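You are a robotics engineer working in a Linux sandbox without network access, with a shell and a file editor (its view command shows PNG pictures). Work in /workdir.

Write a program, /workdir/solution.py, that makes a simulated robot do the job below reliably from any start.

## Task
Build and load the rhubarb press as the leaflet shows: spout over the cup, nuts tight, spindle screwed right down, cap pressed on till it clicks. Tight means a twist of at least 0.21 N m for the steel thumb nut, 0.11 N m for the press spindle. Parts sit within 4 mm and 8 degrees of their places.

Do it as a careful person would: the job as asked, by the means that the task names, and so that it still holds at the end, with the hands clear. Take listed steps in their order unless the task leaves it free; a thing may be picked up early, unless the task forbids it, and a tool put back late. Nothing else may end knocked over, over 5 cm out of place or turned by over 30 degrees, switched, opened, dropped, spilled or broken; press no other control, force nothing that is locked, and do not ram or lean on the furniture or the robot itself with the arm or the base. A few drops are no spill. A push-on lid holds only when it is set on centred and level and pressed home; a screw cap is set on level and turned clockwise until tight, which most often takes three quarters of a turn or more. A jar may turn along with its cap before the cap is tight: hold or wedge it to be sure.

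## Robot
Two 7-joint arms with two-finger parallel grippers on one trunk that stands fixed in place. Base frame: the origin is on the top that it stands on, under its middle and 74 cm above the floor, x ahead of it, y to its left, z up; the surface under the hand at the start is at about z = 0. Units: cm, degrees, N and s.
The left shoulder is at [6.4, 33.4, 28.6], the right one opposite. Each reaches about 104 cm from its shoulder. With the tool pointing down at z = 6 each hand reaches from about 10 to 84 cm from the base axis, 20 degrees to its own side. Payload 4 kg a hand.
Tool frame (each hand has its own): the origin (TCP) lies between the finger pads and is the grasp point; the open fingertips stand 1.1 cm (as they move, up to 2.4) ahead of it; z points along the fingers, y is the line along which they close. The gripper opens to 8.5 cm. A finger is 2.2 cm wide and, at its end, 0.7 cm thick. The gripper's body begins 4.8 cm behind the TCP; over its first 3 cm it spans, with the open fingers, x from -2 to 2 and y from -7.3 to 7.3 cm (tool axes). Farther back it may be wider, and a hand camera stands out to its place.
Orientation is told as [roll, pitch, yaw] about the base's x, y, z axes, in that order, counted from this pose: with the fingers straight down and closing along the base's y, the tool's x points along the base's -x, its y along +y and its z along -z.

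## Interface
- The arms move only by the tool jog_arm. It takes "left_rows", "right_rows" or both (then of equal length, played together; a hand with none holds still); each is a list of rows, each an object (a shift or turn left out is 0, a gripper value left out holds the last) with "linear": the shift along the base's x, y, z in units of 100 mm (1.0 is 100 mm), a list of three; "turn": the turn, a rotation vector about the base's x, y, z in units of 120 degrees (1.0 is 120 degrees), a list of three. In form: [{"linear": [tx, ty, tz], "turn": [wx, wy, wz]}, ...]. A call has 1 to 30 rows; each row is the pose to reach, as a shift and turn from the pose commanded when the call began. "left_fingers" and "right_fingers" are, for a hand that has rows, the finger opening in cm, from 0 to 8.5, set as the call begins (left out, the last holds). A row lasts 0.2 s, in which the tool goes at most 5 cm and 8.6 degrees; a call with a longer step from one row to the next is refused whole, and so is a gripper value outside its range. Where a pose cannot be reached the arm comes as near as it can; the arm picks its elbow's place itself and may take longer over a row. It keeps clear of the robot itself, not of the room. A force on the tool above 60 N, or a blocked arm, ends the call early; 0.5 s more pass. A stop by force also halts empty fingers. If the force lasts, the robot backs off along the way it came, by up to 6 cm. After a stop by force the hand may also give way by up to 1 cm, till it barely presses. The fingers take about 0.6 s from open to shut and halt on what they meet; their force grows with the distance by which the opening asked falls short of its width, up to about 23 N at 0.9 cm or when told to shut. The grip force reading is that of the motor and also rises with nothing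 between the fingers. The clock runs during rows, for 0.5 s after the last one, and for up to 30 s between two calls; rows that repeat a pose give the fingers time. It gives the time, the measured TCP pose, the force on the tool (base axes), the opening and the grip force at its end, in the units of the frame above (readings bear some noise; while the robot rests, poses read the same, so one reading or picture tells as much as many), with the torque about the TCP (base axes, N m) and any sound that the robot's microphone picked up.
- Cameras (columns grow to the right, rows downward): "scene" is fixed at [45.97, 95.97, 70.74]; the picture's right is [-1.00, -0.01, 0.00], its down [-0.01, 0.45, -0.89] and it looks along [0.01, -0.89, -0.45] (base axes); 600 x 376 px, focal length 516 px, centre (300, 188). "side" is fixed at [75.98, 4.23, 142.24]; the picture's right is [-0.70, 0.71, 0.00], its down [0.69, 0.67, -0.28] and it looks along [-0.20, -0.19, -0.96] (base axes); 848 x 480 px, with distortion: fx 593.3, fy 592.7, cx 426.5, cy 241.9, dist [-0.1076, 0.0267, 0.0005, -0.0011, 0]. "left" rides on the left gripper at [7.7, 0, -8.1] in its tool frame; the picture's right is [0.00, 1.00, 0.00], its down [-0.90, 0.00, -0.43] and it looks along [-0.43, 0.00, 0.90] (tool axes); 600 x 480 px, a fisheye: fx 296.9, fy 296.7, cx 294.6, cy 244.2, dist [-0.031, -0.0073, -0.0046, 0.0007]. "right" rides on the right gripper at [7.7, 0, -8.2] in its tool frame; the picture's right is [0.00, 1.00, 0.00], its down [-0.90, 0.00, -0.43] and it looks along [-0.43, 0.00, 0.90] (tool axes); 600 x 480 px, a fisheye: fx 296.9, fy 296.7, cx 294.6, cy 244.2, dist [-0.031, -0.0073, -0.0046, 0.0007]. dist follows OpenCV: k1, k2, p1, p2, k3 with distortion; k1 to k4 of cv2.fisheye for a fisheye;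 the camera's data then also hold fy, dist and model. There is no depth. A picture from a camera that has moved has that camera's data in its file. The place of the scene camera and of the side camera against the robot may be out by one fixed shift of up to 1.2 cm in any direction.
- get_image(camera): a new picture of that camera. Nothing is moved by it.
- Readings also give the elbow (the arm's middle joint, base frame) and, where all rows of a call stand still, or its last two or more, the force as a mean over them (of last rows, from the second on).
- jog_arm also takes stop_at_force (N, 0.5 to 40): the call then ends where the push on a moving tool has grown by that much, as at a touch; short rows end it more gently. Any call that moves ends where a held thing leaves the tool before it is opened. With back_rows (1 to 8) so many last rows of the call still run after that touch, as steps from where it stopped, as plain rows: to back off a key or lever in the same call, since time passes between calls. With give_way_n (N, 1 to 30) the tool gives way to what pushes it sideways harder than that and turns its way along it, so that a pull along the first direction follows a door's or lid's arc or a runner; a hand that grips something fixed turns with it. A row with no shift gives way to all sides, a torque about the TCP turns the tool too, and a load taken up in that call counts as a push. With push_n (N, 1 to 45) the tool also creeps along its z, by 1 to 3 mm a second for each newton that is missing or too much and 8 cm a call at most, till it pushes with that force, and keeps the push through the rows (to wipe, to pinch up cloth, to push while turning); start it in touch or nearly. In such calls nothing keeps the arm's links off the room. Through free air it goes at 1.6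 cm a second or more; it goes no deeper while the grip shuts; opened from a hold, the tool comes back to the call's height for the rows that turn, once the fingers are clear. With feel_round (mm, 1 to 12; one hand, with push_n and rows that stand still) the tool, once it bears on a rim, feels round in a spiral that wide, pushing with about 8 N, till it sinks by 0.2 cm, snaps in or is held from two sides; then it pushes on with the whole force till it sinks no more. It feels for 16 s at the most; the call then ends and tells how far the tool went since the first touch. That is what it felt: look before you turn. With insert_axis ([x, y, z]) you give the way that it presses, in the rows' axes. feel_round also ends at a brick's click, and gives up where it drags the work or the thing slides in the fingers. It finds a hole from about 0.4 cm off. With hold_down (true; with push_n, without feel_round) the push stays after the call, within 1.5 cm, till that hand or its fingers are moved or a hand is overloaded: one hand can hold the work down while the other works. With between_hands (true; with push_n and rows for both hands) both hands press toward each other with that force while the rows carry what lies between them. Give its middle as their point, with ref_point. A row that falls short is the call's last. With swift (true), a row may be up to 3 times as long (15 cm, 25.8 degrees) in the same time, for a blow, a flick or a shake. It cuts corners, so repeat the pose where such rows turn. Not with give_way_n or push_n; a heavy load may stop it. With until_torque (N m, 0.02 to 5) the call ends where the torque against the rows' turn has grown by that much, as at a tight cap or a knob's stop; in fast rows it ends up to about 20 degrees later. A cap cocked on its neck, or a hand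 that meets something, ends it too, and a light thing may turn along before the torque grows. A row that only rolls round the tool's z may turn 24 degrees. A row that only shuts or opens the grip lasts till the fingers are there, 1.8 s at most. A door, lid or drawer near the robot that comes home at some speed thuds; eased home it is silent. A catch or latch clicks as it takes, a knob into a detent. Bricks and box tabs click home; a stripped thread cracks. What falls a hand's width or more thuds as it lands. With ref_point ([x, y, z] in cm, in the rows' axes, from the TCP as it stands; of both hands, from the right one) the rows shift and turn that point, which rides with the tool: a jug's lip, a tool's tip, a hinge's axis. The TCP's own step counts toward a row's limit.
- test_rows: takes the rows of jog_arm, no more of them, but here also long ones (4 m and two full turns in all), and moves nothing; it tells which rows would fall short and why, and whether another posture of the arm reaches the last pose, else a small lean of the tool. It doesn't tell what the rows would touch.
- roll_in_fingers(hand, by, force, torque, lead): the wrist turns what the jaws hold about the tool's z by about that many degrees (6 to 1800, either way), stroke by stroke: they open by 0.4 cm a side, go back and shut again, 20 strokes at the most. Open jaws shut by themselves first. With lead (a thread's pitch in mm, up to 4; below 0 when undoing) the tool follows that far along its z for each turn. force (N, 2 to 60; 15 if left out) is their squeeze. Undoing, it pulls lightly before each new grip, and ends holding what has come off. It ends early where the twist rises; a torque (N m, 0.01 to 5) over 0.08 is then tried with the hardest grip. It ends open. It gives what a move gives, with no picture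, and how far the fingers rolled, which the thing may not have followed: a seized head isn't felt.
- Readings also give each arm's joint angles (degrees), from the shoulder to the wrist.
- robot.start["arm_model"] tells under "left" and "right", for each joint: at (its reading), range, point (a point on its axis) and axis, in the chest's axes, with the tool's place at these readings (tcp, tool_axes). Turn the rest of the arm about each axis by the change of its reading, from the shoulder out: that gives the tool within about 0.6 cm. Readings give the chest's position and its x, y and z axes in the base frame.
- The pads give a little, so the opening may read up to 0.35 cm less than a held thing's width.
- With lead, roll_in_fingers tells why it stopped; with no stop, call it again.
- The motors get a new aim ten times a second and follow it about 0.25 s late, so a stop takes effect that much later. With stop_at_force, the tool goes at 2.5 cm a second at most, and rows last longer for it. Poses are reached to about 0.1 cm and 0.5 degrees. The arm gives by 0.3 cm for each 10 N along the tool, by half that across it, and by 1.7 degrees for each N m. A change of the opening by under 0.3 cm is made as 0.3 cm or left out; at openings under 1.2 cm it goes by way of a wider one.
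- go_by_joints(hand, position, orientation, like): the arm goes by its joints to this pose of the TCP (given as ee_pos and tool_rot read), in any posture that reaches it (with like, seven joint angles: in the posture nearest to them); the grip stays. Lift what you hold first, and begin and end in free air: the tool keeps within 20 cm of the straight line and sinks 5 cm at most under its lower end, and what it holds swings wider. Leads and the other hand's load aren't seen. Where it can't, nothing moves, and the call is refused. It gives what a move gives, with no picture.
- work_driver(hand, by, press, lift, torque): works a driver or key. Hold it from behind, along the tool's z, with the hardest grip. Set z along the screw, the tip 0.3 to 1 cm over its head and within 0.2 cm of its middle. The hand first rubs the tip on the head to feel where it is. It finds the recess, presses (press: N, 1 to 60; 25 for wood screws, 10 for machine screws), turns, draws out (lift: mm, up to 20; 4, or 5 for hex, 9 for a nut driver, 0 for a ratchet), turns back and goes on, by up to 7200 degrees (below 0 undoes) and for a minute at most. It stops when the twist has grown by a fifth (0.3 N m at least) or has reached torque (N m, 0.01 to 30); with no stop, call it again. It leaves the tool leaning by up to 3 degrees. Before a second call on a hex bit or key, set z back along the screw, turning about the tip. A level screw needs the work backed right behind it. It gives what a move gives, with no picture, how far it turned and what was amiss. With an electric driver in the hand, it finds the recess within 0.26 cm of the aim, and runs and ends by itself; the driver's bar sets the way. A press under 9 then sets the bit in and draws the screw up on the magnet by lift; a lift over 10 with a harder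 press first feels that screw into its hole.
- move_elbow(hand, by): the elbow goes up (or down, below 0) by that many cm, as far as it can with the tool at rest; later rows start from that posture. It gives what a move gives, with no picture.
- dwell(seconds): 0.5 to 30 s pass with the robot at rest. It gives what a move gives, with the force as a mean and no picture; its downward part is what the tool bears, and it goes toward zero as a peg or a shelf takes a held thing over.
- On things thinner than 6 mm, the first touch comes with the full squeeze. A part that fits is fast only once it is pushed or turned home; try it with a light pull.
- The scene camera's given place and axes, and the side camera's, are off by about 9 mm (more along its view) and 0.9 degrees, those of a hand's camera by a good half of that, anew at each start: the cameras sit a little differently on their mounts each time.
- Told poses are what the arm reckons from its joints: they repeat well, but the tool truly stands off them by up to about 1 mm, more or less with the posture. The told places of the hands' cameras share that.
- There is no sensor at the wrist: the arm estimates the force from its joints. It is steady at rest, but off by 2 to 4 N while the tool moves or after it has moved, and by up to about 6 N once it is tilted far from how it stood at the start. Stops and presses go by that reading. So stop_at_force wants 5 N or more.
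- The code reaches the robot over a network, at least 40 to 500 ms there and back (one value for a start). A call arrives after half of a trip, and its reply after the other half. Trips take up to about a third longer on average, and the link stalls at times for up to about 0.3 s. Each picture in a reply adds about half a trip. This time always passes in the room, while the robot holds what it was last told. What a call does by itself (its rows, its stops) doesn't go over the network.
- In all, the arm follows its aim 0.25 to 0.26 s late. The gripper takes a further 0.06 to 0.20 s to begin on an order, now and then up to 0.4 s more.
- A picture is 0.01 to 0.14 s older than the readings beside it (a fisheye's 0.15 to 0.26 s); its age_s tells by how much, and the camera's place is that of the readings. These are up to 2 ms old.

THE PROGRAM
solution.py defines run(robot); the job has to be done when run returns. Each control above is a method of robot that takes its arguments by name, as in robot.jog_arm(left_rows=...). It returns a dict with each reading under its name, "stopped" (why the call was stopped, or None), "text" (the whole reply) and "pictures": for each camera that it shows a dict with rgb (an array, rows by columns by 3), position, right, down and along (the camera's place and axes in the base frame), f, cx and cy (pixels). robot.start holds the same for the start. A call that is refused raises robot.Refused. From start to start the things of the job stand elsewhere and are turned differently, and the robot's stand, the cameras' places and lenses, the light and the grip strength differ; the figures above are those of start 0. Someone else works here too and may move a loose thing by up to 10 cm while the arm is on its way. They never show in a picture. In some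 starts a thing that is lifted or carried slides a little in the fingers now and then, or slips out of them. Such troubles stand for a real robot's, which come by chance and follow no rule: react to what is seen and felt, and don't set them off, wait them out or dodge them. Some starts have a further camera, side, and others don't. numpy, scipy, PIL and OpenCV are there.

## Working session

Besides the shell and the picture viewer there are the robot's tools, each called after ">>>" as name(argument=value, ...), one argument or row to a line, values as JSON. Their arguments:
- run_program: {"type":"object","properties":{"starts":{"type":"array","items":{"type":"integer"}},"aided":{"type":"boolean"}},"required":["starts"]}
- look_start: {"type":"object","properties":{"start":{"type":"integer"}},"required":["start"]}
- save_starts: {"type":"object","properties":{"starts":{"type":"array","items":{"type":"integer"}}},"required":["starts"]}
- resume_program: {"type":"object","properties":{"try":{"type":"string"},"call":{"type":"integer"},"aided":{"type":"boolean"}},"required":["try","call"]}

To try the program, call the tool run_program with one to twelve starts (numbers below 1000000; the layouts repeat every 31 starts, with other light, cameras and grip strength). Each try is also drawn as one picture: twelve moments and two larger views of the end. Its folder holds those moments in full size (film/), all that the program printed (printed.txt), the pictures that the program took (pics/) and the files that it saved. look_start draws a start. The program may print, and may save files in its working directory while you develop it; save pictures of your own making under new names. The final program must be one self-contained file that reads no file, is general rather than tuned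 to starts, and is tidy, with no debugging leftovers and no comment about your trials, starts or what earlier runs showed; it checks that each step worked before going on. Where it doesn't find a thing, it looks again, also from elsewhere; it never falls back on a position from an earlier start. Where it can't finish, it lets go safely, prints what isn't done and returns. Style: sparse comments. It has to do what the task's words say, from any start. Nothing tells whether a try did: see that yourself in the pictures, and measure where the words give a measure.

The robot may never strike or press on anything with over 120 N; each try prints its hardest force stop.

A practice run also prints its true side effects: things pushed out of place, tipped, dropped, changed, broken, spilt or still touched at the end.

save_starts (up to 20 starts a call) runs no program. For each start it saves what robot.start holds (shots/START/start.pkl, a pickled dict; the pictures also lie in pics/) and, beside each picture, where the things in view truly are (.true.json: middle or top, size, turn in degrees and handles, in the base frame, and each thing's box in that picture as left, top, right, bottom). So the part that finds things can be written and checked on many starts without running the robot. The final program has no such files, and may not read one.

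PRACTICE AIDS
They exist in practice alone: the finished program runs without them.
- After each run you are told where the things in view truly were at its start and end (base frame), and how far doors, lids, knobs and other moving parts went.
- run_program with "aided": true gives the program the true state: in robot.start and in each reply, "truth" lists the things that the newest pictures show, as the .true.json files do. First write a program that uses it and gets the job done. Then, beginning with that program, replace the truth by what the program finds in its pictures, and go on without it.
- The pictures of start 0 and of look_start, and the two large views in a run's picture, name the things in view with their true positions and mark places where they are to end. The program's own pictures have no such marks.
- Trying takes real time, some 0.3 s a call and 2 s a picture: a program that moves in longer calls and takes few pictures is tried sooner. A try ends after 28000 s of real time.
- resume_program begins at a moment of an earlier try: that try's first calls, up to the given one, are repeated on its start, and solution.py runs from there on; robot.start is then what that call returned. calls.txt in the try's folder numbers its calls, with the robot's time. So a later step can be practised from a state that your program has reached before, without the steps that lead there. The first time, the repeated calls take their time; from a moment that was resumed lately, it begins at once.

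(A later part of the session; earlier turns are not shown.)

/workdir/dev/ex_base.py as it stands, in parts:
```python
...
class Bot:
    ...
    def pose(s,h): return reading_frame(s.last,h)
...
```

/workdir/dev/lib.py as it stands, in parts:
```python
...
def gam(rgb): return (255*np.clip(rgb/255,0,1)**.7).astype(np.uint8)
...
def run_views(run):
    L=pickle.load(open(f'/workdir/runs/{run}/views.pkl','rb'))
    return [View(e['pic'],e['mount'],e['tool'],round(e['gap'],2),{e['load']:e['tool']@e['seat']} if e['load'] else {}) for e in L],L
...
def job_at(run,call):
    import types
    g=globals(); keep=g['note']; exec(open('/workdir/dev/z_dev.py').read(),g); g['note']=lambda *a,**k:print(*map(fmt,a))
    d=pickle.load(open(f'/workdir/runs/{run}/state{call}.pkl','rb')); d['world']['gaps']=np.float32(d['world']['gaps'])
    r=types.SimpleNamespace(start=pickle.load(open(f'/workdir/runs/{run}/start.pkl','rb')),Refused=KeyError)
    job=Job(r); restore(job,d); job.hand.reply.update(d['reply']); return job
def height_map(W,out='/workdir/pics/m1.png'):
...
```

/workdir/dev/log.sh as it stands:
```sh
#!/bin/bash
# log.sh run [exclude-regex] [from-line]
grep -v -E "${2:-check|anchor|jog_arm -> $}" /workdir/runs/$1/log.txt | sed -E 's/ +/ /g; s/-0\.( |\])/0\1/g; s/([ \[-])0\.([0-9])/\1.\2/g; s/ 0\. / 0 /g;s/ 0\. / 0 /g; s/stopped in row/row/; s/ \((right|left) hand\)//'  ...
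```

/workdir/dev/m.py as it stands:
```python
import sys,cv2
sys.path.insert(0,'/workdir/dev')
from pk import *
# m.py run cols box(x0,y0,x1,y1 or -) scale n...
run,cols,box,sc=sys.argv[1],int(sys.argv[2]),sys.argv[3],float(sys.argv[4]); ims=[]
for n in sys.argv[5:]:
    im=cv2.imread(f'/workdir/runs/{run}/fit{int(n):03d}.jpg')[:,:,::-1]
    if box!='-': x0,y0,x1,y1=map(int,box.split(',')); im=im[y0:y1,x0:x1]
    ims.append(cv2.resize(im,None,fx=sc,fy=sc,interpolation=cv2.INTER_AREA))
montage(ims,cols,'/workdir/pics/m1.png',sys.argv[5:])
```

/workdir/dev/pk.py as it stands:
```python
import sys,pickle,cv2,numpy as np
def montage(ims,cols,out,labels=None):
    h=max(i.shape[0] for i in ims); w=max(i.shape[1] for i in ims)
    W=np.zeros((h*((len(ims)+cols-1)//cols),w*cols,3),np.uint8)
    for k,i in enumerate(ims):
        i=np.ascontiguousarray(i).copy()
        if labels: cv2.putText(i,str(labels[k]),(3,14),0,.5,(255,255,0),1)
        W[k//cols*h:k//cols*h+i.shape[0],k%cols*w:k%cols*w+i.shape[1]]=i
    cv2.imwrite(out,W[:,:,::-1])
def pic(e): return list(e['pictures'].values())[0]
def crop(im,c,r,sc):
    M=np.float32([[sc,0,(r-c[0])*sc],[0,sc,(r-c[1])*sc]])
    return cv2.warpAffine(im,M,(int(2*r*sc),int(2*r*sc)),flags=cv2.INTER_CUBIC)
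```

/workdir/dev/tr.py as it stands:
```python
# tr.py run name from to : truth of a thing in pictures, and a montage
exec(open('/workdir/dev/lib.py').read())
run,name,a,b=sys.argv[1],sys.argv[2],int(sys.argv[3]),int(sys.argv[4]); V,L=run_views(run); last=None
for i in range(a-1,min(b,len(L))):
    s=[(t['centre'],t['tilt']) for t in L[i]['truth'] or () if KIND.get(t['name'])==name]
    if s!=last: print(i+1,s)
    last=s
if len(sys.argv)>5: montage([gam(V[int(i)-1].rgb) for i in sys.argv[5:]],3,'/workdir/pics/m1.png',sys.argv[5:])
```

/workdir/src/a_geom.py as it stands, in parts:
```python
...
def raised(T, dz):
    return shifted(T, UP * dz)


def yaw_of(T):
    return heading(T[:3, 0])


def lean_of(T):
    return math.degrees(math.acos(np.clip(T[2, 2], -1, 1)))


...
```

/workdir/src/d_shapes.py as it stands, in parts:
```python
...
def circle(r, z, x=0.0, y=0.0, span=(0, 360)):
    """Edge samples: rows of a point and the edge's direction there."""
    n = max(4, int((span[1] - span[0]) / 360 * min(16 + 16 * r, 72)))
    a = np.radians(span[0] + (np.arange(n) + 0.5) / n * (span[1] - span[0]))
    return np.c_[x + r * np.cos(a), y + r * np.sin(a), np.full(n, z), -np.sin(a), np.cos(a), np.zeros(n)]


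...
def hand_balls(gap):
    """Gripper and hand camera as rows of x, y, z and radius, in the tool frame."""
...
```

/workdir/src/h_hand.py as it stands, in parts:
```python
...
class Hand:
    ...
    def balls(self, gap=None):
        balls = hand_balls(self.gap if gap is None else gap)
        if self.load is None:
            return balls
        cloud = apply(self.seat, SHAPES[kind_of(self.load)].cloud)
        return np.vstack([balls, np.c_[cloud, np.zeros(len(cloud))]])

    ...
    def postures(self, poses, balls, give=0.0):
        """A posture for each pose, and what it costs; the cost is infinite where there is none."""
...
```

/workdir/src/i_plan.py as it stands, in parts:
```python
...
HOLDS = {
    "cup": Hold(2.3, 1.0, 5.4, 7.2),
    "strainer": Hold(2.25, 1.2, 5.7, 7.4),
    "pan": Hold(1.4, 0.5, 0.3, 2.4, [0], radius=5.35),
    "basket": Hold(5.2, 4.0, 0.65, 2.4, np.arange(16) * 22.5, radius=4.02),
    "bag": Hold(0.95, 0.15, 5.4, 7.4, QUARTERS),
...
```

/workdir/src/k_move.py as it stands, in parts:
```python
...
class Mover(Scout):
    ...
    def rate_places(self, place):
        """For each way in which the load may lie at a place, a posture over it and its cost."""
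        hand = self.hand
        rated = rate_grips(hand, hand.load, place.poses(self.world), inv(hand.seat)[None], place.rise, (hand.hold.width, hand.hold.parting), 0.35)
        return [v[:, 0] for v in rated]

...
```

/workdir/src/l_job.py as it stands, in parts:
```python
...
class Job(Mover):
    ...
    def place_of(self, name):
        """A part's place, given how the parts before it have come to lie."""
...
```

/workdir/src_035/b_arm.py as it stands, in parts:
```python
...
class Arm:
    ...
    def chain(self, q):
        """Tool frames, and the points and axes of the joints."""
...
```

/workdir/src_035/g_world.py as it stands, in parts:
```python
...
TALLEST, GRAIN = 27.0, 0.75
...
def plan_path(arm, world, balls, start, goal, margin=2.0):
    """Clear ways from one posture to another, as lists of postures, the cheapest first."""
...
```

>>> run_program(
  starts=[63,64,65,67,68,86],
  aided=true,
)

```text
start 63: the program ran to its end; ended at 1403 s after 436 calls; force stops 0; side effects: none; picture: runs/049_start63/film.png
truly, at the start (base frame, cm): press base middle [54.1, -35.7, 9.2], turned 135.0 degrees; juice cup middle [61.4, -17.8, 1.8], turned 128.0 degrees; juice strainer middle [44.7, -11.0, 1.3], turned 29.0 degrees; juice pan middle [79.0, -42.1, 1.1], turned 143.0 degrees; press basket middle [95.1, -50.0, 2.9], turned -171.0 degrees; rhubarb pulp bag middle [67.2, -50.3, 0.9], turned 17.0 degrees; drain disc middle [61.4, -61.3, 0.5], turned -111.0 degrees; rhubarb pulp bag middle [48.7, -55.7, 0.9], turned 89.0 degrees; press plate middle [66.9, -27.8, 1.4], turned -136.0 degrees; press beam middle [19.1, -5.8, 0.9], turned 106.0 degrees; press handle middle [38.2, -38.9, 0.7], turned -59.0 degrees; steel thumb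 nut middle [48.8, -20.7, 0.8], turned -98.0 degrees; steel thumb nut middle [41.6, -21.4, 0.8], turned 117.0 degrees; press spindle middle [54.6, -13.2, 1.4], turned 67.0 degrees; spindle cap middle [39.1, -6.8, 0.9], turned -85.0 degrees; rhubarb press leaflet middle [24.4, -55.1, 13.3], turned 134.0 degrees
truly, at the end (base frame, cm): press base middle [54.1, -35.7, 9.2], turned 135.0 degrees; juice cup middle [58.3, -31.6, 2.8], turned 98.0 degrees; juice strainer middle [58.4, -31.6, 4.1], turned -1.0 degrees; juice pan middle [52.6, -37.3, 6.7], turned 136.0 degrees; press basket middle [51.7, -38.3, 8.9], turned -109.0 degrees; rhubarb pulp bag middle [51.7, -38.1, 9.6], turned 44.0 degrees; drain disc middle [51.6, -38.1, 8.2], turned -82.0 degrees; rhubarb pulp bag middle [51.6, -38.2, 6.9], turned 134.0 degrees; press plate middle [51.8, -38.3, 11.9], turned -166.0 degrees; press beam middle [51.7, -38.2, 16.7], turned -45.0 degrees; press handle middle [51.7, -38.2, 19.7], turned -140.0 degrees; steel thumb nut middle [45.8, -32.3, 18.4], turned -125.0 degrees; steel thumb nut middle [57.5, -44.0, 18.4], turned 58.0 degrees; press spindle middle [51.7, -38.2, 17.4], turned 130.0 degrees; spindle cap middle [51.7, -38.2, 21.2], turned -99.0 degrees
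nut2: the thread of the nut2 has not caught
handle: the fingers met something on the way down to the handle
handle: not where they were: handle
the press is built and loaded

start 64: the program ran to its end; ended at 1512 s after 448 calls; force stops 0; side effects: none; picture: runs/049_start64/film.png
truly, at the start (base frame, cm): press base middle [55.9, -35.4, 9.2], turned 137.0 degrees; juice cup middle [54.7, -13.8, 1.8], turned -40.0 degrees; juice strainer middle [25.3, -0.8, 1.3], turned 128.0 degrees; juice pan middle [78.1, -44.0, 1.1], turned -26.0 degrees; press basket middle [93.7, -49.8, 2.9], turned -172.0 degrees; rhubarb pulp bag middle [65.1, -49.4, 0.9], turned 127.0 degrees; drain disc middle [73.8, -77.9, 0.5], turned -11.0 degrees; rhubarb pulp bag middle [69.8, -59.7, 0.9], turned 126.0 degrees; press plate middle [60.1, -66.2, 1.4], turned 149.0 degrees; press beam middle [24.9, -16.2, 0.9], turned -137.0 degrees; press handle middle [36.3, -29.7, 0.7], turned 154.0 degrees; steel thumb nut middle [43.3, -19.4, 0.8], turned -35.0 degrees; steel thumb nut middle [43.5, -28.0, 0.8], turned 131.0 degrees; press spindle middle [40.3, -7.7, 1.4], turned 125.0 degrees; spindle cap middle [35.4, 0.2, 0.9], turned 60.0 degrees; rhubarb press leaflet middle [31.9, -49.5, 13.3], turned 134.0 degrees
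truly, at the end (base frame, cm): press base middle [55.9, -35.4, 9.2], turned 137.0 degrees; juice cup middle [60.1, -31.1, 2.8], turned -9.0 degrees; juice strainer middle [60.2, -31.1, 4.1], turned 70.0 degrees; juice pan middle [54.4, -37.1, 6.7], turned 136.0 degrees; press basket middle [53.5, -37.9, 8.9], turned -111.0 degrees; rhubarb pulp bag middle [53.6, -38.0, 9.6], turned 137.0 degrees; drain disc middle [53.6, -38.0, 8.2], turned -42.0 degrees; rhubarb pulp bag middle [53.5, -38.0, 6.9], turned -134.0 degrees; press plate middle [53.6, -38.0, 11.9], turned -164.0 degrees; press beam middle [53.5, -38.0, 16.7], turned 137.0 degrees; press handle middle [53.5, -38.1, 19.7], turned 80.0 degrees; steel thumb nut middle [47.5, -32.3, 18.4], turned -71.0 degrees; steel thumb nut middle [59.6, -43.7, 18.4], turned 80.0 degrees; press spindle middle [53.5, -38.0, 17.4], turned 80.0 degrees; spindle cap middle [53.5, -38.0, 21.2], turned 61.0 degrees
bag1: the fingers got no proper hold of the bag1
bag1: not where they were: bag1
the press is built and loaded

start 65: the program ran to its end; ended at 1330 s after 460 calls; force stops 0; side effects: none; picture: runs/049_start65/film.png
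truly, at the start (base frame, cm): press base middle [61.1, -28.7, 9.2], turned 135.0 degrees; juice cup middle [64.6, -9.8, 1.8], turned 62.0 degrees; juice strainer middle [51.5, 4.7, 1.3], turned 12.0 degrees; juice pan middle [83.9, -38.5, 1.1], turned 133.0 degrees; press basket middle [98.7, -43.8, 2.9], turned -151.0 degrees; rhubarb pulp bag middle [51.5, -41.6, 0.9], turned 37.0 degrees; drain disc middle [69.9, -58.4, 0.5], turned -180.0 degrees; rhubarb pulp bag middle [76.9, -22.4, 0.9], turned -172.0 degrees; press plate middle [59.8, -48.8, 1.4], turned 43.0 degrees; press beam middle [18.6, -5.1, 0.9], turned -55.0 degrees; press handle middle [36.9, -14.7, 0.7], turned -51.0 degrees; steel thumb nut middle [54.9, -12.1, 0.8], turned 82.0 degrees; steel thumb nut middle [41.6, -27.6, 0.8], turned 149.0 degrees; press spindle middle [41.9, -8.4, 4.2], turned 165.0 degrees; spindle cap middle [45.2, 1.0, 0.9], turned 79.0 degrees; rhubarb press leaflet middle [33.4, -50.4, 13.3], turned 143.0 degrees
truly, at the end (base frame, cm): press base middle [61.1, -28.7, 9.2], turned 135.0 degrees; juice cup middle [65.3, -24.4, 2.8], turned 67.0 degrees; juice strainer middle [65.3, -24.4, 4.1], turned -45.0 degrees; juice pan middle [59.6, -30.2, 6.7], turned 136.0 degrees; press basket middle [58.7, -31.2, 8.9], turned -130.0 degrees; rhubarb pulp bag middle [58.7, -31.3, 9.6], turned 45.0 degrees; drain disc middle [58.6, -31.1, 8.2], turned -120.0 degrees; rhubarb pulp bag middle [58.6, -31.1, 6.9], turned -135.0 degrees; press plate middle [58.8, -31.2, 11.9], turned 43.0 degrees; press beam middle [58.7, -31.2, 16.7], turned -45.0 degrees; press handle middle [58.7, -31.1, 19.7], turned -118.0 degrees; steel thumb nut middle [64.5, -37.1, 18.4], turned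 57.0 degrees; steel thumb nut middle [52.8, -25.3, 18.4], turned 104.0 degrees; press spindle middle [58.7, -31.2, 17.4], turned 152.0 degrees; spindle cap middle [58.7, -31.2, 21.2], turned -42.0 degrees
cup: the cup stands 0.9 cm too high
pan: the pan slipped out of the fingers
the press is built and loaded

start 67: the program ran to its end; ended at 1259 s after 423 calls; force stops 0; side effects: none; picture: runs/049_start67/film.png
truly, at the start (base frame, cm): press base middle [54.1, -35.7, 9.2], turned 135.0 degrees; juice cup middle [47.4, -11.6, 1.8], turned 33.0 degrees; juice strainer middle [58.2, -17.4, 1.3], turned -10.0 degrees; juice pan middle [66.7, -52.0, 1.1], turned 137.0 degrees; press basket middle [82.9, -47.0, 2.9], turned 111.0 degrees; rhubarb pulp bag middle [45.2, -51.4, 0.9], turned -108.0 degrees; drain disc middle [77.7, -66.9, 0.5], turned 134.0 degrees; rhubarb pulp bag middle [52.5, -58.6, 0.9], turned -21.0 degrees; press plate middle [57.8, -70.2, 1.4], turned 103.0 degrees; press beam middle [20.4, -14.3, 0.9], turned 129.0 degrees; press handle middle [27.6, -33.6, 0.7], turned -48.0 degrees; steel thumb nut middle [36.5, -23.5, 0.8], turned 49.0 degrees; steel thumb nut middle [41.1, -44.5, 0.8], turned -73.0 degrees; press spindle middle [43.0, -19.9, 1.4], turned 121.0 degrees; spindle cap middle [37.6, -2.4, 0.9], turned 34.0 degrees; rhubarb press leaflet middle [27.7, -59.5, 13.3], turned 127.0 degrees
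truly, at the end (base frame, cm): press base middle [54.1, -35.7, 9.2], turned 135.0 degrees; juice cup middle [58.3, -31.5, 2.8], turned 48.0 degrees; juice strainer middle [58.4, -31.5, 4.1], turned -10.0 degrees; juice pan middle [52.6, -37.3, 6.7], turned 137.0 degrees; press basket middle [51.6, -38.1, 8.9], turned 135.0 degrees; rhubarb pulp bag middle [51.7, -38.1, 9.6], turned -45.0 degrees; drain disc middle [51.8, -38.4, 8.2], turned -163.0 degrees; rhubarb pulp bag middle [51.7, -38.3, 6.9], turned 45.0 degrees; press plate middle [51.7, -38.1, 11.9], turned 132.0 degrees; press beam middle [51.7, -38.1, 16.7], turned -45.0 degrees; press handle middle [51.7, -38.0, 19.7], turned -36.0 degrees; steel thumb nut middle [57.5, -44.0, 18.4], turned 25.0 degrees; steel thumb nut middle [45.8, -32.3, 18.4], turned -47.0 degrees; press spindle middle [51.7, -38.1, 17.4], turned 144.0 degrees; spindle cap middle [51.7, -38.1, 21.2], turned 20.0 degrees
the press is built and loaded

start 68: the program ran to its end; ended at 2779 s after 957 calls; force stops 0; side effects: pr cap on the floor; picture: runs/049_start68/film.png
truly, at the start (base frame, cm): press base middle [45.3, -28.3, 9.2], turned 134.0 degrees; juice cup middle [47.6, -6.7, 1.8], turned 63.0 degrees; juice strainer middle [55.4, -15.4, 1.3], turned -74.0 degrees; juice pan middle [67.8, -36.3, 1.1], turned 142.0 degrees; press basket middle [83.3, -41.0, 2.9], turned -127.0 degrees; rhubarb pulp bag middle [36.7, -40.0, 0.9], turned -140.0 degrees; drain disc middle [71.2, -56.2, 0.5], turned 104.0 degrees; rhubarb pulp bag middle [58.1, -47.3, 0.9], turned 17.0 degrees; press plate middle [62.3, -65.6, 1.4], turned -51.0 degrees; press beam middle [20.4, 8.7, 0.9], turned 148.0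 degrees; press handle middle [18.3, -11.5, 0.7], turned 156.0 degrees; steel thumb nut middle [41.9, -10.8, 0.8], turned -48.0 degrees; steel thumb nut middle [28.4, -20.7, 0.8], turned -51.0 degrees; press spindle middle [37.6, -0.3, 1.4], turned 112.0 degrees; spindle cap middle [36.2, 9.5, 0.9], turned -118.0 degrees; rhubarb press leaflet middle [28.4, -58.8, 13.3], turned 139.0 degrees
truly, at the end (base frame, cm): press base middle [45.3, -28.3, 9.2], turned 134.0 degrees; juice cup middle [49.7, -24.2, 2.8], turned 47.0 degrees; juice strainer middle [49.7, -24.2, 4.1], turned -90.0 degrees; juice pan middle [43.8, -29.8, 6.7], turned 135.0 degrees; press basket middle [42.8, -30.7, 8.9], turned -44.0 degrees; rhubarb pulp bag middle [42.8, -30.8, 9.6], turned -136.0 degrees; drain disc middle [42.7, -30.7, 8.2], turned 56.0 degrees; rhubarb pulp bag middle [42.8, -30.6, 6.9], turned 44.0 degrees; press plate middle [42.9, -30.7, 11.9], turned 23.0 degrees; press beam middle [42.8, -30.7, 16.7], turned 134.0 degrees; press handle middle [42.8, -30.7, 19.7], turned 125.0 degrees; steel thumb nut middle [37.0, -24.7, 18.4], turned -105.0 degrees; steel thumb nut middle [48.5, -36.7, 18.4], turned -106.0 degrees; press spindle middle [42.8, -30.7, 17.4], turned 127.0 degrees; spindle cap middle [54.5, -22.4, -73.1], turned 109.0 degrees
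disc: the disc slipped out of the fingers
cap: the cap slipped out of the fingers
cap: the cap is not to be found
cap: the cap is not to be found
cap: the cap is not to be found
cap: the cap is not to be found
cap: the cap is not to be found
cap: the cap is not to be found
cap: the cap is not to be found
cap: the cap is not to be found
cap: the cap is not to be found
cap: the cap is not to be found
cap: the cap is not to be found
cap: the cap is not to be found
cap: the cap is not to be found
cap: the cap is not to be found
cap: the cap is not to be found
cap: the cap is not to be found
cap: the cap is not to be found
the cap could not be fitted
not done: cap

start 86: the program ran to its end; ended at 1487 s after 534 calls; force stops 0; side effects: none; picture: runs/049_start86/film.png
truly, at the start (base frame, cm): press base middle [22.5, -42.2, 9.2], turned -178.0 degrees; juice cup middle [35.9, -27.0, 1.8], turned -27.0 degrees; juice strainer middle [36.3, -13.4, 1.3], turned -41.0 degrees; juice pan middle [33.0, -62.9, 1.1], turned 91.0 degrees; press basket middle [39.5, -76.4, 2.9], turned -79.0 degrees; rhubarb pulp bag middle [6.7, -51.6, 0.9], turned 156.0 degrees; drain disc middle [23.5, -75.6, 0.5], turned -23.0 degrees; rhubarb pulp bag middle [38.6, -45.9, 0.9], turned -138.0 degrees; press plate middle [10.7, -60.8, 1.4], turned -82.0 degrees; press beam middle [17.1, 3.0, 0.9], turned -110.0 degrees; press handle middle [7.7, -13.6, 0.7], turned 91.0 degrees; steel thumb nut middle [24.6, -24.1, 0.8], turned -121.0 degrees; steel thumb nut middle [17.5, -19.4, 0.8], turned -117.0 degrees; press spindle middle [26.7, -16.2, 4.2], turned 95.0 degrees; spindle cap middle [24.9, 1.5, 0.9], turned -172.0 degrees; tart middle [59.8, 3.5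, 1.9], turned 0.0 degrees
truly, at the end (base frame, cm): press base middle [22.5, -42.2, 9.2], turned -178.0 degrees; juice cup middle [22.4, -36.2, 2.8], turned 110.0 degrees; juice strainer middle [22.4, -36.2, 4.1], turned -86.0 degrees; juice pan middle [22.5, -44.4, 6.7], turned -177.0 degrees; press basket middle [22.6, -45.9, 8.9], turned 73.0 degrees; rhubarb pulp bag middle [22.4, -45.8, 9.6], turned -178.0 degrees; drain disc middle [22.5, -45.8, 8.2], turned 54.0 degrees; rhubarb pulp bag middle [22.8, -45.6, 6.9], turned -178.0 degrees; press plate middle [22.7, -45.9, 11.9], turned -65.0 degrees; press beam middle [22.7, -45.7, 16.7], turned -178.0 degrees; press handle middle [22.7, -45.8, 19.7], turned -90.0 degrees; steel thumb nut middle [30.9, -45.5, 18.4], turned -118.0 degrees; steel thumb nut middle [14.3, -46.0, 18.4], turned 175.0 degrees; press spindle middle [22.7, -45.7, 17.4], turned 0.0 degrees; spindle cap middle [22.7, -45.7, 21.2], turned 115.0 degrees
strainer: the fingers got no proper hold of the strainer
strainer: not where they were: strainer
pan: the pan slipped out of the fingers
pan: the pan does not sit right
plate: the plate does not sit right
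nut2: the nut2 slipped out of the fingers
the press is built and loaded
```

```bash
cd /workdir; python3 dev/final.py 049
```

```text
/049_start63  | n=14 max 2.2
/049_start64 strainer:2.5mm | n=14 max 2.5
/049_start65  | n=14 max 1.8
/049_start67 disc:2.9mm | n=14 max 2.9
/049_start68 cap:953.9mm | n=14 max 953.9
/049_start86 bag:2.4mm | n=14 max 2.4
```

```bash
cd /workdir; dev/log.sh 049_start68 'anchor|jog_arm -> $' | cut -c1-170 | awk '/MARK handle/{p=1} p' | head -24; python3 dev/tr.py 049_start68 cap 85 120 | tail; dev/log.sh 049_start65 'jog_arm -> $' | cut -c1-150 | awk '/MARK survey/{p=1} /MARK cup/{p=0} p'; python3 dev/tr.py 049_start65 cup 1 22
```

```text
[376|p87] MARK handle 859 s
[376|p87] ways cap (20, 0)
[380|p88] check cap .61 [-.06 -.04]
[383|p88] gripped cap 2.21 [ 1.5 3. -1.7]
[384|p89]#80 seat cap .54 [-.05 .03 0 0 0 0 ]
[386|p89] go_by_joints -> heard: thud | stopped: the held thing left the tool; the commanded pose is now the measured one
[386|p89] TROUBLE cap the cap slipped out of the fingers
[387|p89] jog_arm -> heard: thud, thud
[390|p90] search cap 1 False
[394|p92] search cap 3 False
[400|p95] search cap 6 False
[406|p98]#81 rests cap .28 {0: -4, 90: 15, 180: -55} -1 [37.18 31.03 1.08]
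[413|p101]#82 rests cap .33 {0: -11, 90: 25, 180: -61} -4 [40.21 31.46 1.08]
[421|p104]#83 rests cap .24 {0: -8, 90: 7, 180: -26} -16 [31.52 37.36 1.08]
[421|p104] TROUBLE cap the cap is not to be found
[424|p105] search cap 1 False
[428|p107] search cap 3 False
[434|p110] search cap 6 False
[440|p113]#84 rests cap .32 {0: -19, 90: 22, 180: -49} 11 [38.32 30.75 1.08]
[447|p116]#85 rests cap .25 {0: 5, 90: 7, 180: -41} -9 [40.29 31.48 1.08]
[454|p119]#86 rests cap .21 {0: -9, 90: 3, 180: 6} -9 [31.53 37.89 1.4 ]
[454|p119] TROUBLE cap the cap is not to be found
[457|p120] search cap 1 False
[461|p122] search cap 3 False
85 [([36.2, 9.5, 0.9], 0)]
89 [([36.2, 9.5, 0.9], 1)]
90 [([54.6, -22.4, -73.1], 179)]
91 [([54.5, -22.4, -73.1], 180)]
[24|p10] MARK survey 95 s
[24|p10] ways cup (13, 0)
[27|p11] check cup .84 [-.16 -.07]
[27|p11] check nut2 .63 [-.16 -.01]
[30|p11] gripped cup 5.35 [2.9 .8 4.3]
[31|p12]#1 seat cup .73 [-.13 -.01 -.03 -.05 -.08 0 ]
[34|p13]#2 load cup .23 .25 .34 [ .56 0 .07 .05 -.27 0 ]
[34|p13]#3 anchor .81 .89 [ .02 -.05 -.01 0 0 .1 ]
[38|p14]#4 load cup .32 .61 .39 False
[40|p14] jog_arm -> row 4: force
[40|p14] lowered 1.39 [-.4 2.6 2.3]
[42|p14] jog_arm -> row 4: force
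[42|p14] lowered 1.17 [.8 1.8 3.5]
[45|p14] jog_arm -> row 4: force
[45|p14] lowered 1.25 [0. 1.1 2.6]
[47|p14] jog_arm -> row 3: force
[47|p14] lowered 1.25 [.6 .6 2.9]
[50|p14] jog_arm -> row 4: force
[50|p14] lowered 1.25 [1.6 1.2 3.7]
[52|p14] jog_arm -> row 3: force
[52|p14] lowered 1.23 [3. .7 3.1]
[55|p14] jog_arm -> row 4: force
[55|p14] lowered 1.24 [2.4 1.7 3.7]
[58|p14] jog_arm -> row 5: force
[58|p14] lowered 1.12 [2.7 .2 2.5]
[61|p14] jog_arm -> row 4: force
[61|p14] lowered 1.07 [1.1 1.8 1.8]
[64|p14] jog_arm -> row 5: force
[64|p14] lowered .96 [1.5 1.5 2.9]
[67|p14] jog_arm -> row 4: force
[67|p14] lowered .95 [.4 .5 4.6]
[70|p14] jog_arm -> row 5: force
[70|p14] lowered .90 [-.2 .7 3.7]
[73|p14] jog_arm -> row 4: force
[73|p14] lowered 1.03 [.4 1.4 1.8]
[76|p14] jog_arm -> row 5: force
[76|p14] lowered .88 [-.3 .4 2. ]
[76|p14] TROUBLE cup the cup stands .9 cm too high
[79|p15]#5 load cup .32 .23 .44 [-.26 .03 .23 .18 -4.98 .04]
[79|p15]#6 anchor .77 .89 [-.02 .03 -.01 0 0 .17]
[83|p16]#7 load cup .48 -.05 .80 [-.22 .04 .23 -.07 -2.33 .02]
[86|p16] jog_arm -> row 11: force
[86|p16] lowered .08 [1.8 .9 2.1]
[90|p17]#8 anchor .76 .58 [ .01 .01 0 0 0 -.33]
[90|p17]#9 inspect cup .90 .96 [0 -9.52] .00
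1 [([64.6, -9.8, 1.8], 0)]
12 [([64.5, -9.8, 1.8], 0)]
13 [([65.3, -24.4, 20.7], 1)]
14 [([65.8, -24.2, 3.2], 2)]
15 [([65.7, -24.0, 21.8], 7)]
16 [([65.4, -24.3, 4.0], 2)]
17 [([65.3, -24.5, 2.8], 0)]
22 [([65.3, -24.4, 2.8], 0)]
```

```bash
cd /workdir; sed -n 380,390p runs/049_start68/calls.txt; cat > /tmp/a.py <<'E'
exec(open('/workdir/dev/lib.py').read())
V,L=run_views('049_start68')
job=job_at('049_start68',376); h=job.hand; W=job.world
v=V[89]; print('search centre',v.pose[:3,3]+v.pose[:3,2]*(-v.pose[2,3]/v.pose[2,2]))
im=height_map(W).copy()
e=L[88]; W.poses=dict(e['poses']); h.load,h.seat=e['load'],e['seat']
q0,_=h.postures(raised(e['tool'],7)[None],hand_balls(2.2)); print(q0, e['tool'][:3,3], yaw_of(e['tool']), lean_of(e['tool']))
h.hold=HOLDS['cap']; place=job.place_of('cap'); q,cost=job.rate_places(place); cost=cost+0.08*np.abs(q-q0).max(1); i=cost.argmin(); print(q[i])
px=lambda p:(int((p[0]-W.corner[0])/GRAIN*4),len(im)-int((p[1]-W.corner[1])/GRAIN*4))
for p in itertools.islice(plan_path(h.arm,W,h.balls(2.2),q0[0],q[i]),1):
    print('path',p)
    qs=np.vstack([np.linspace(a,b,8) for a,b in zip([q0[0]]+p,p)])
    for t in h.arm.chain(qs)[0]: print(t[:3,3],end=' '); cv2.circle(im,px(t[:2,3]),2,(255,0,0),-1)
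for s in W.free:
    if s[3]>0: cv2.circle(im,px(s),1,(0,255,0),-1)
montage([im,cv2.resize(gam(V[87].rgb),(960,768))[:,96:864]],2,'/workdir/pics/m1.png')
E
python3 /tmp/a.py
```

```text
380 1209.6 s get_image
381 1210.6 s go_by_joints
382 1214.0 s jog_arm
383 1215.5 s jog_arm
384 1215.6 s get_image
385 1217.0 s jog_arm
386 1219.4 s go_by_joints
387 1221.0 s jog_arm
388 1223.3 s jog_arm
389 1225.7 s go_by_joints
390 1225.9 s get_image
search centre [44.61 -5.28  0.  ]
[[54.38 40.92  0.   88.08 -0.09 50.93 50.56]] [36.16  9.43  2.63] 104.90000000000002 179.9000000000071
[  3.21  10.66   0.04 101.46  -0.1   67.93 115.37]
path [array([  3.21,  10.66,   0.04, 101.46,  -0.1 ,  67.93, 115.37])]
[36.16  9.43  9.63] [40.17  4.02 12.66] [43.18 -1.81 15.53] [45.12 -7.89 18.24] [ 46.01 -14.    20.76] [ 45.88 -19.96  23.08] [ 44.78 -25.59  25.21] [ 42.83 -30.73  27.13] 
```

View /workdir/pics/m1.png

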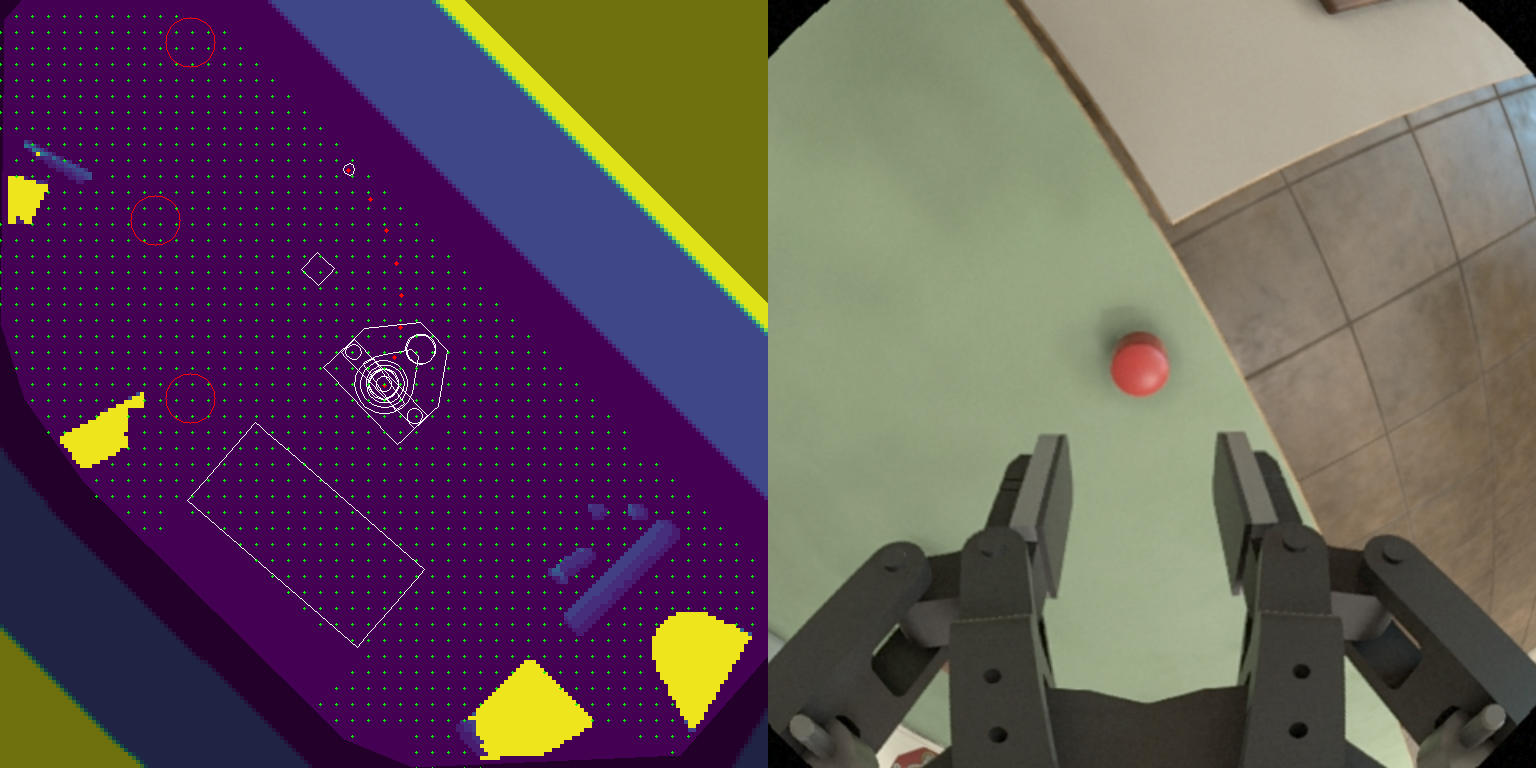

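```bash
cd /workdir; dev/log.sh 049_start86 'anchor|check|jog_arm -> $|: force$' | cut -c1-130 | awk '/MARK strainer/{p=1} /MARK pan/{p=0} /MARK bag2/{p=1} /MARK plate/{p=0} p'; python3 dev/tr.py 049_start86 pan 20 45;  python3 dev/tr.py 049_start86 plate 50 75; python3 dev/tr.py 049_start86 basket 40 75; dev/log.sh 049_start63 'anchor|check|jog_arm -> $|: force$|roll' | cut -c1-130 | awk '/MARK nut1/{p=1} /MARK nut2/{p=0} /MARK spindle/{p=1} /MARK handle/{p=0} p'
```

```text
[93|p26] MARK strainer 189 s
[93|p26] ways pan (18, 0)
[99|p27] gripped pan .36 [-.5 -.3 2.8]
[100|p28]#14 seat pan .78 [-.05 .03 -.03 -.17 -.04 -.53]
[102|p28] go_by_joints -> stopped: the held thing left the tool; the commanded pose is now the measured one
[102|p28] TROUBLE pan the pan slipped out of the fingers
[106|p29] search pan 1 [.2 .12]
[106|p29] ways pan (17, 0)
[112|p30] gripped pan .40 [-1.7 .5 1.5]
[113|p31]#15 seat pan .79 [-.14 -.03 -.02 -.08 .02 -1.14]
[117|p32]#16 load pan .65 .08 .69 False
[121|p33]#18 load pan .67 -.04 .69 False
[124|p33] lowered .03 [-1.2 2.4 1.4]
[129|p34]#20 inspect pan .93 .95 [.03 .11] -5.00
[129|p34] TROUBLE pan the pan does not sit right
[130|p34] ways pan (37, 10)
[136|p35] gripped pan .40 [1.1 3. 2. ]
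[137|p36]#21 seat pan .64 [ .08 -.04 -.02 -.18 0 .9 ]
[141|p37]#22 load pan .69 -.03 .83 False
[145|p38]#24 load pan .76 -.07 .87 False
[148|p38] lowered .13 [-1.2 1.2 2. ]
[152|p39]#26 inspect pan .93 .96 [.03 .03] .74
[236|p59] MARK bag2 343 s
[236|p59] ways plate (4, 0)
[242|p60] gripped plate 2.80 [-1.2 2.9 2.4]
[243|p61]#51 seat plate .69 [-.03 .03 .01 -.02 .01 0 ]
[246|p62]#52 load plate .69 .03 .69 False
[250|p63]#54 load plate .68 .03 .68 False
[253|p63] lowered -.10 [-1.5 -.8 2.1]
[257|p64]#56 inspect plate .58 .96 [-.12 .34] .00
[257|p64] TROUBLE plate the plate does not sit right
[258|p64] ways plate (6, 0)
[264|p65] gripped plate 2.76 [.6 1.3 3.8]
[265|p66]#57 seat plate .65 [-.05 .02 0 .01 0 0 ]
[268|p67]#58 load plate .73 .07 .73 False
[272|p68]#60 load plate .74 -.05 .75 False
[275|p68] lowered -.03 [-1.5 2.4 1.8]
[279|p69]#62 inspect plate .58 .96 [-.12 .12] .00
20 [([33.0, -62.9, 1.1], 0)]
28 [([33.0, -63.0, 1.1], 0)]
29 [([32.7, -63.9, 1.1], 0)]
31 [([32.6, -63.9, 1.1], 0)]
32 [([22.7, -44.5, 21.5], 1)]
33 [([22.7, -44.4, 8.7], 0)]
34 [([22.7, -44.5, 6.7], 0)]
36 [([22.7, -44.5, 6.8], 1)]
37 [([22.5, -44.4, 21.6], 1)]
38 [([22.5, -44.4, 8.7], 1)]
39 [([22.5, -44.4, 6.7], 0)]
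50 [([10.7, -60.8, 1.4], 0)]
62 [([22.7, -45.9, 21.9], 0)]
63 [([22.7, -45.9, 14.1], 0)]
64 [([22.7, -46.0, 11.9], 0)]
66 [([22.6, -46.0, 11.9], 0)]
67 [([22.6, -45.9, 21.9], 0)]
68 [([22.6, -45.9, 14.2], 0)]
69 [([22.7, -45.9, 11.9], 0)]
40 [([39.5, -76.4, 2.9], 0)]
42 [([22.7, -45.8, 23.4], 0)]
43 [([22.5, -45.8, 12.0], 1)]
44 [([22.6, -45.8, 8.9], 0)]
64 [([22.6, -45.9, 8.9], 0)]
[263|p63] MARK nut1 532 s
[263|p63] ways nut2 (4, 0)
[271|p64] gripped nut2 2.90 [-.3 .7 -.5]
[272|p65]#61 seat nut2 .60 [-.02 0 0 0 -.01 0 ]
[276|p66]#62 load nut2 .57 -.00 .65 False
[279|p67]#64 load nut2 .63 .10 .67 False
[282|p67] lowered -.02 [ .1 .1 -1.4]
[284|p67] TROUBLE nut2 the thread of the nut2 has not caught
[287|p68]#65 load nut2 .22 .14 .65 [-.27 .02 -.35 .01 -1.89 0 ]
[290|p69]#67 load nut2 .60 .09 .68 False
[293|p69] lowered .17 [-1.1 -.8 -.7]
[319|p73]#69 measure nut2 .61 [-8.23 .03 17.64] -30.00
[363|p82] MARK spindle 870 s
[363|p82] ways handle (50, 0)
[369|p83] TROUBLE handle the fingers met something on the way down to the handle
[370|p83] ways handle (43, 0)
[374|p84] search handle 1 False
[376|p85] search handle 2 [-5.24 2.04]
[376|p85] TROUBLE handle not where they were: handle
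[377|p85] ways handle (51, 0)
[383|p86] gripped handle 2.21 [-.3 0 -1.8]
[384|p87]#77 seat handle .65 [ .01 0 0 0 .01 .13]
[388|p88]#78 load handle .65 -.01 .68 False
[391|p89]#80 load handle .66 .05 .69 False
[394|p89] lowered -.02 [-.2 -.7 -.8]
[403|p92]#81 measure handle .73 [-.07 -.01 19.06] -95.09
```

```bash
cd /workdir; python3 dev/m.py 049_start65 3 250,150,950,850 0.8 1 2 4 5 7; python3 dev/replay.py cup 049_start65
```

```text
049_65 p11 cup: [0.6 -0.7 -0.3|0 0.73] [-6.3 -1.7 -15.8|-1 .23/.34] [-5.5 -1.9 -9.7|-2 .32/.39]
median [5.52 1.68 9.66 5.32] 90% [ 6.11  1.88 14.55 15.75]
```

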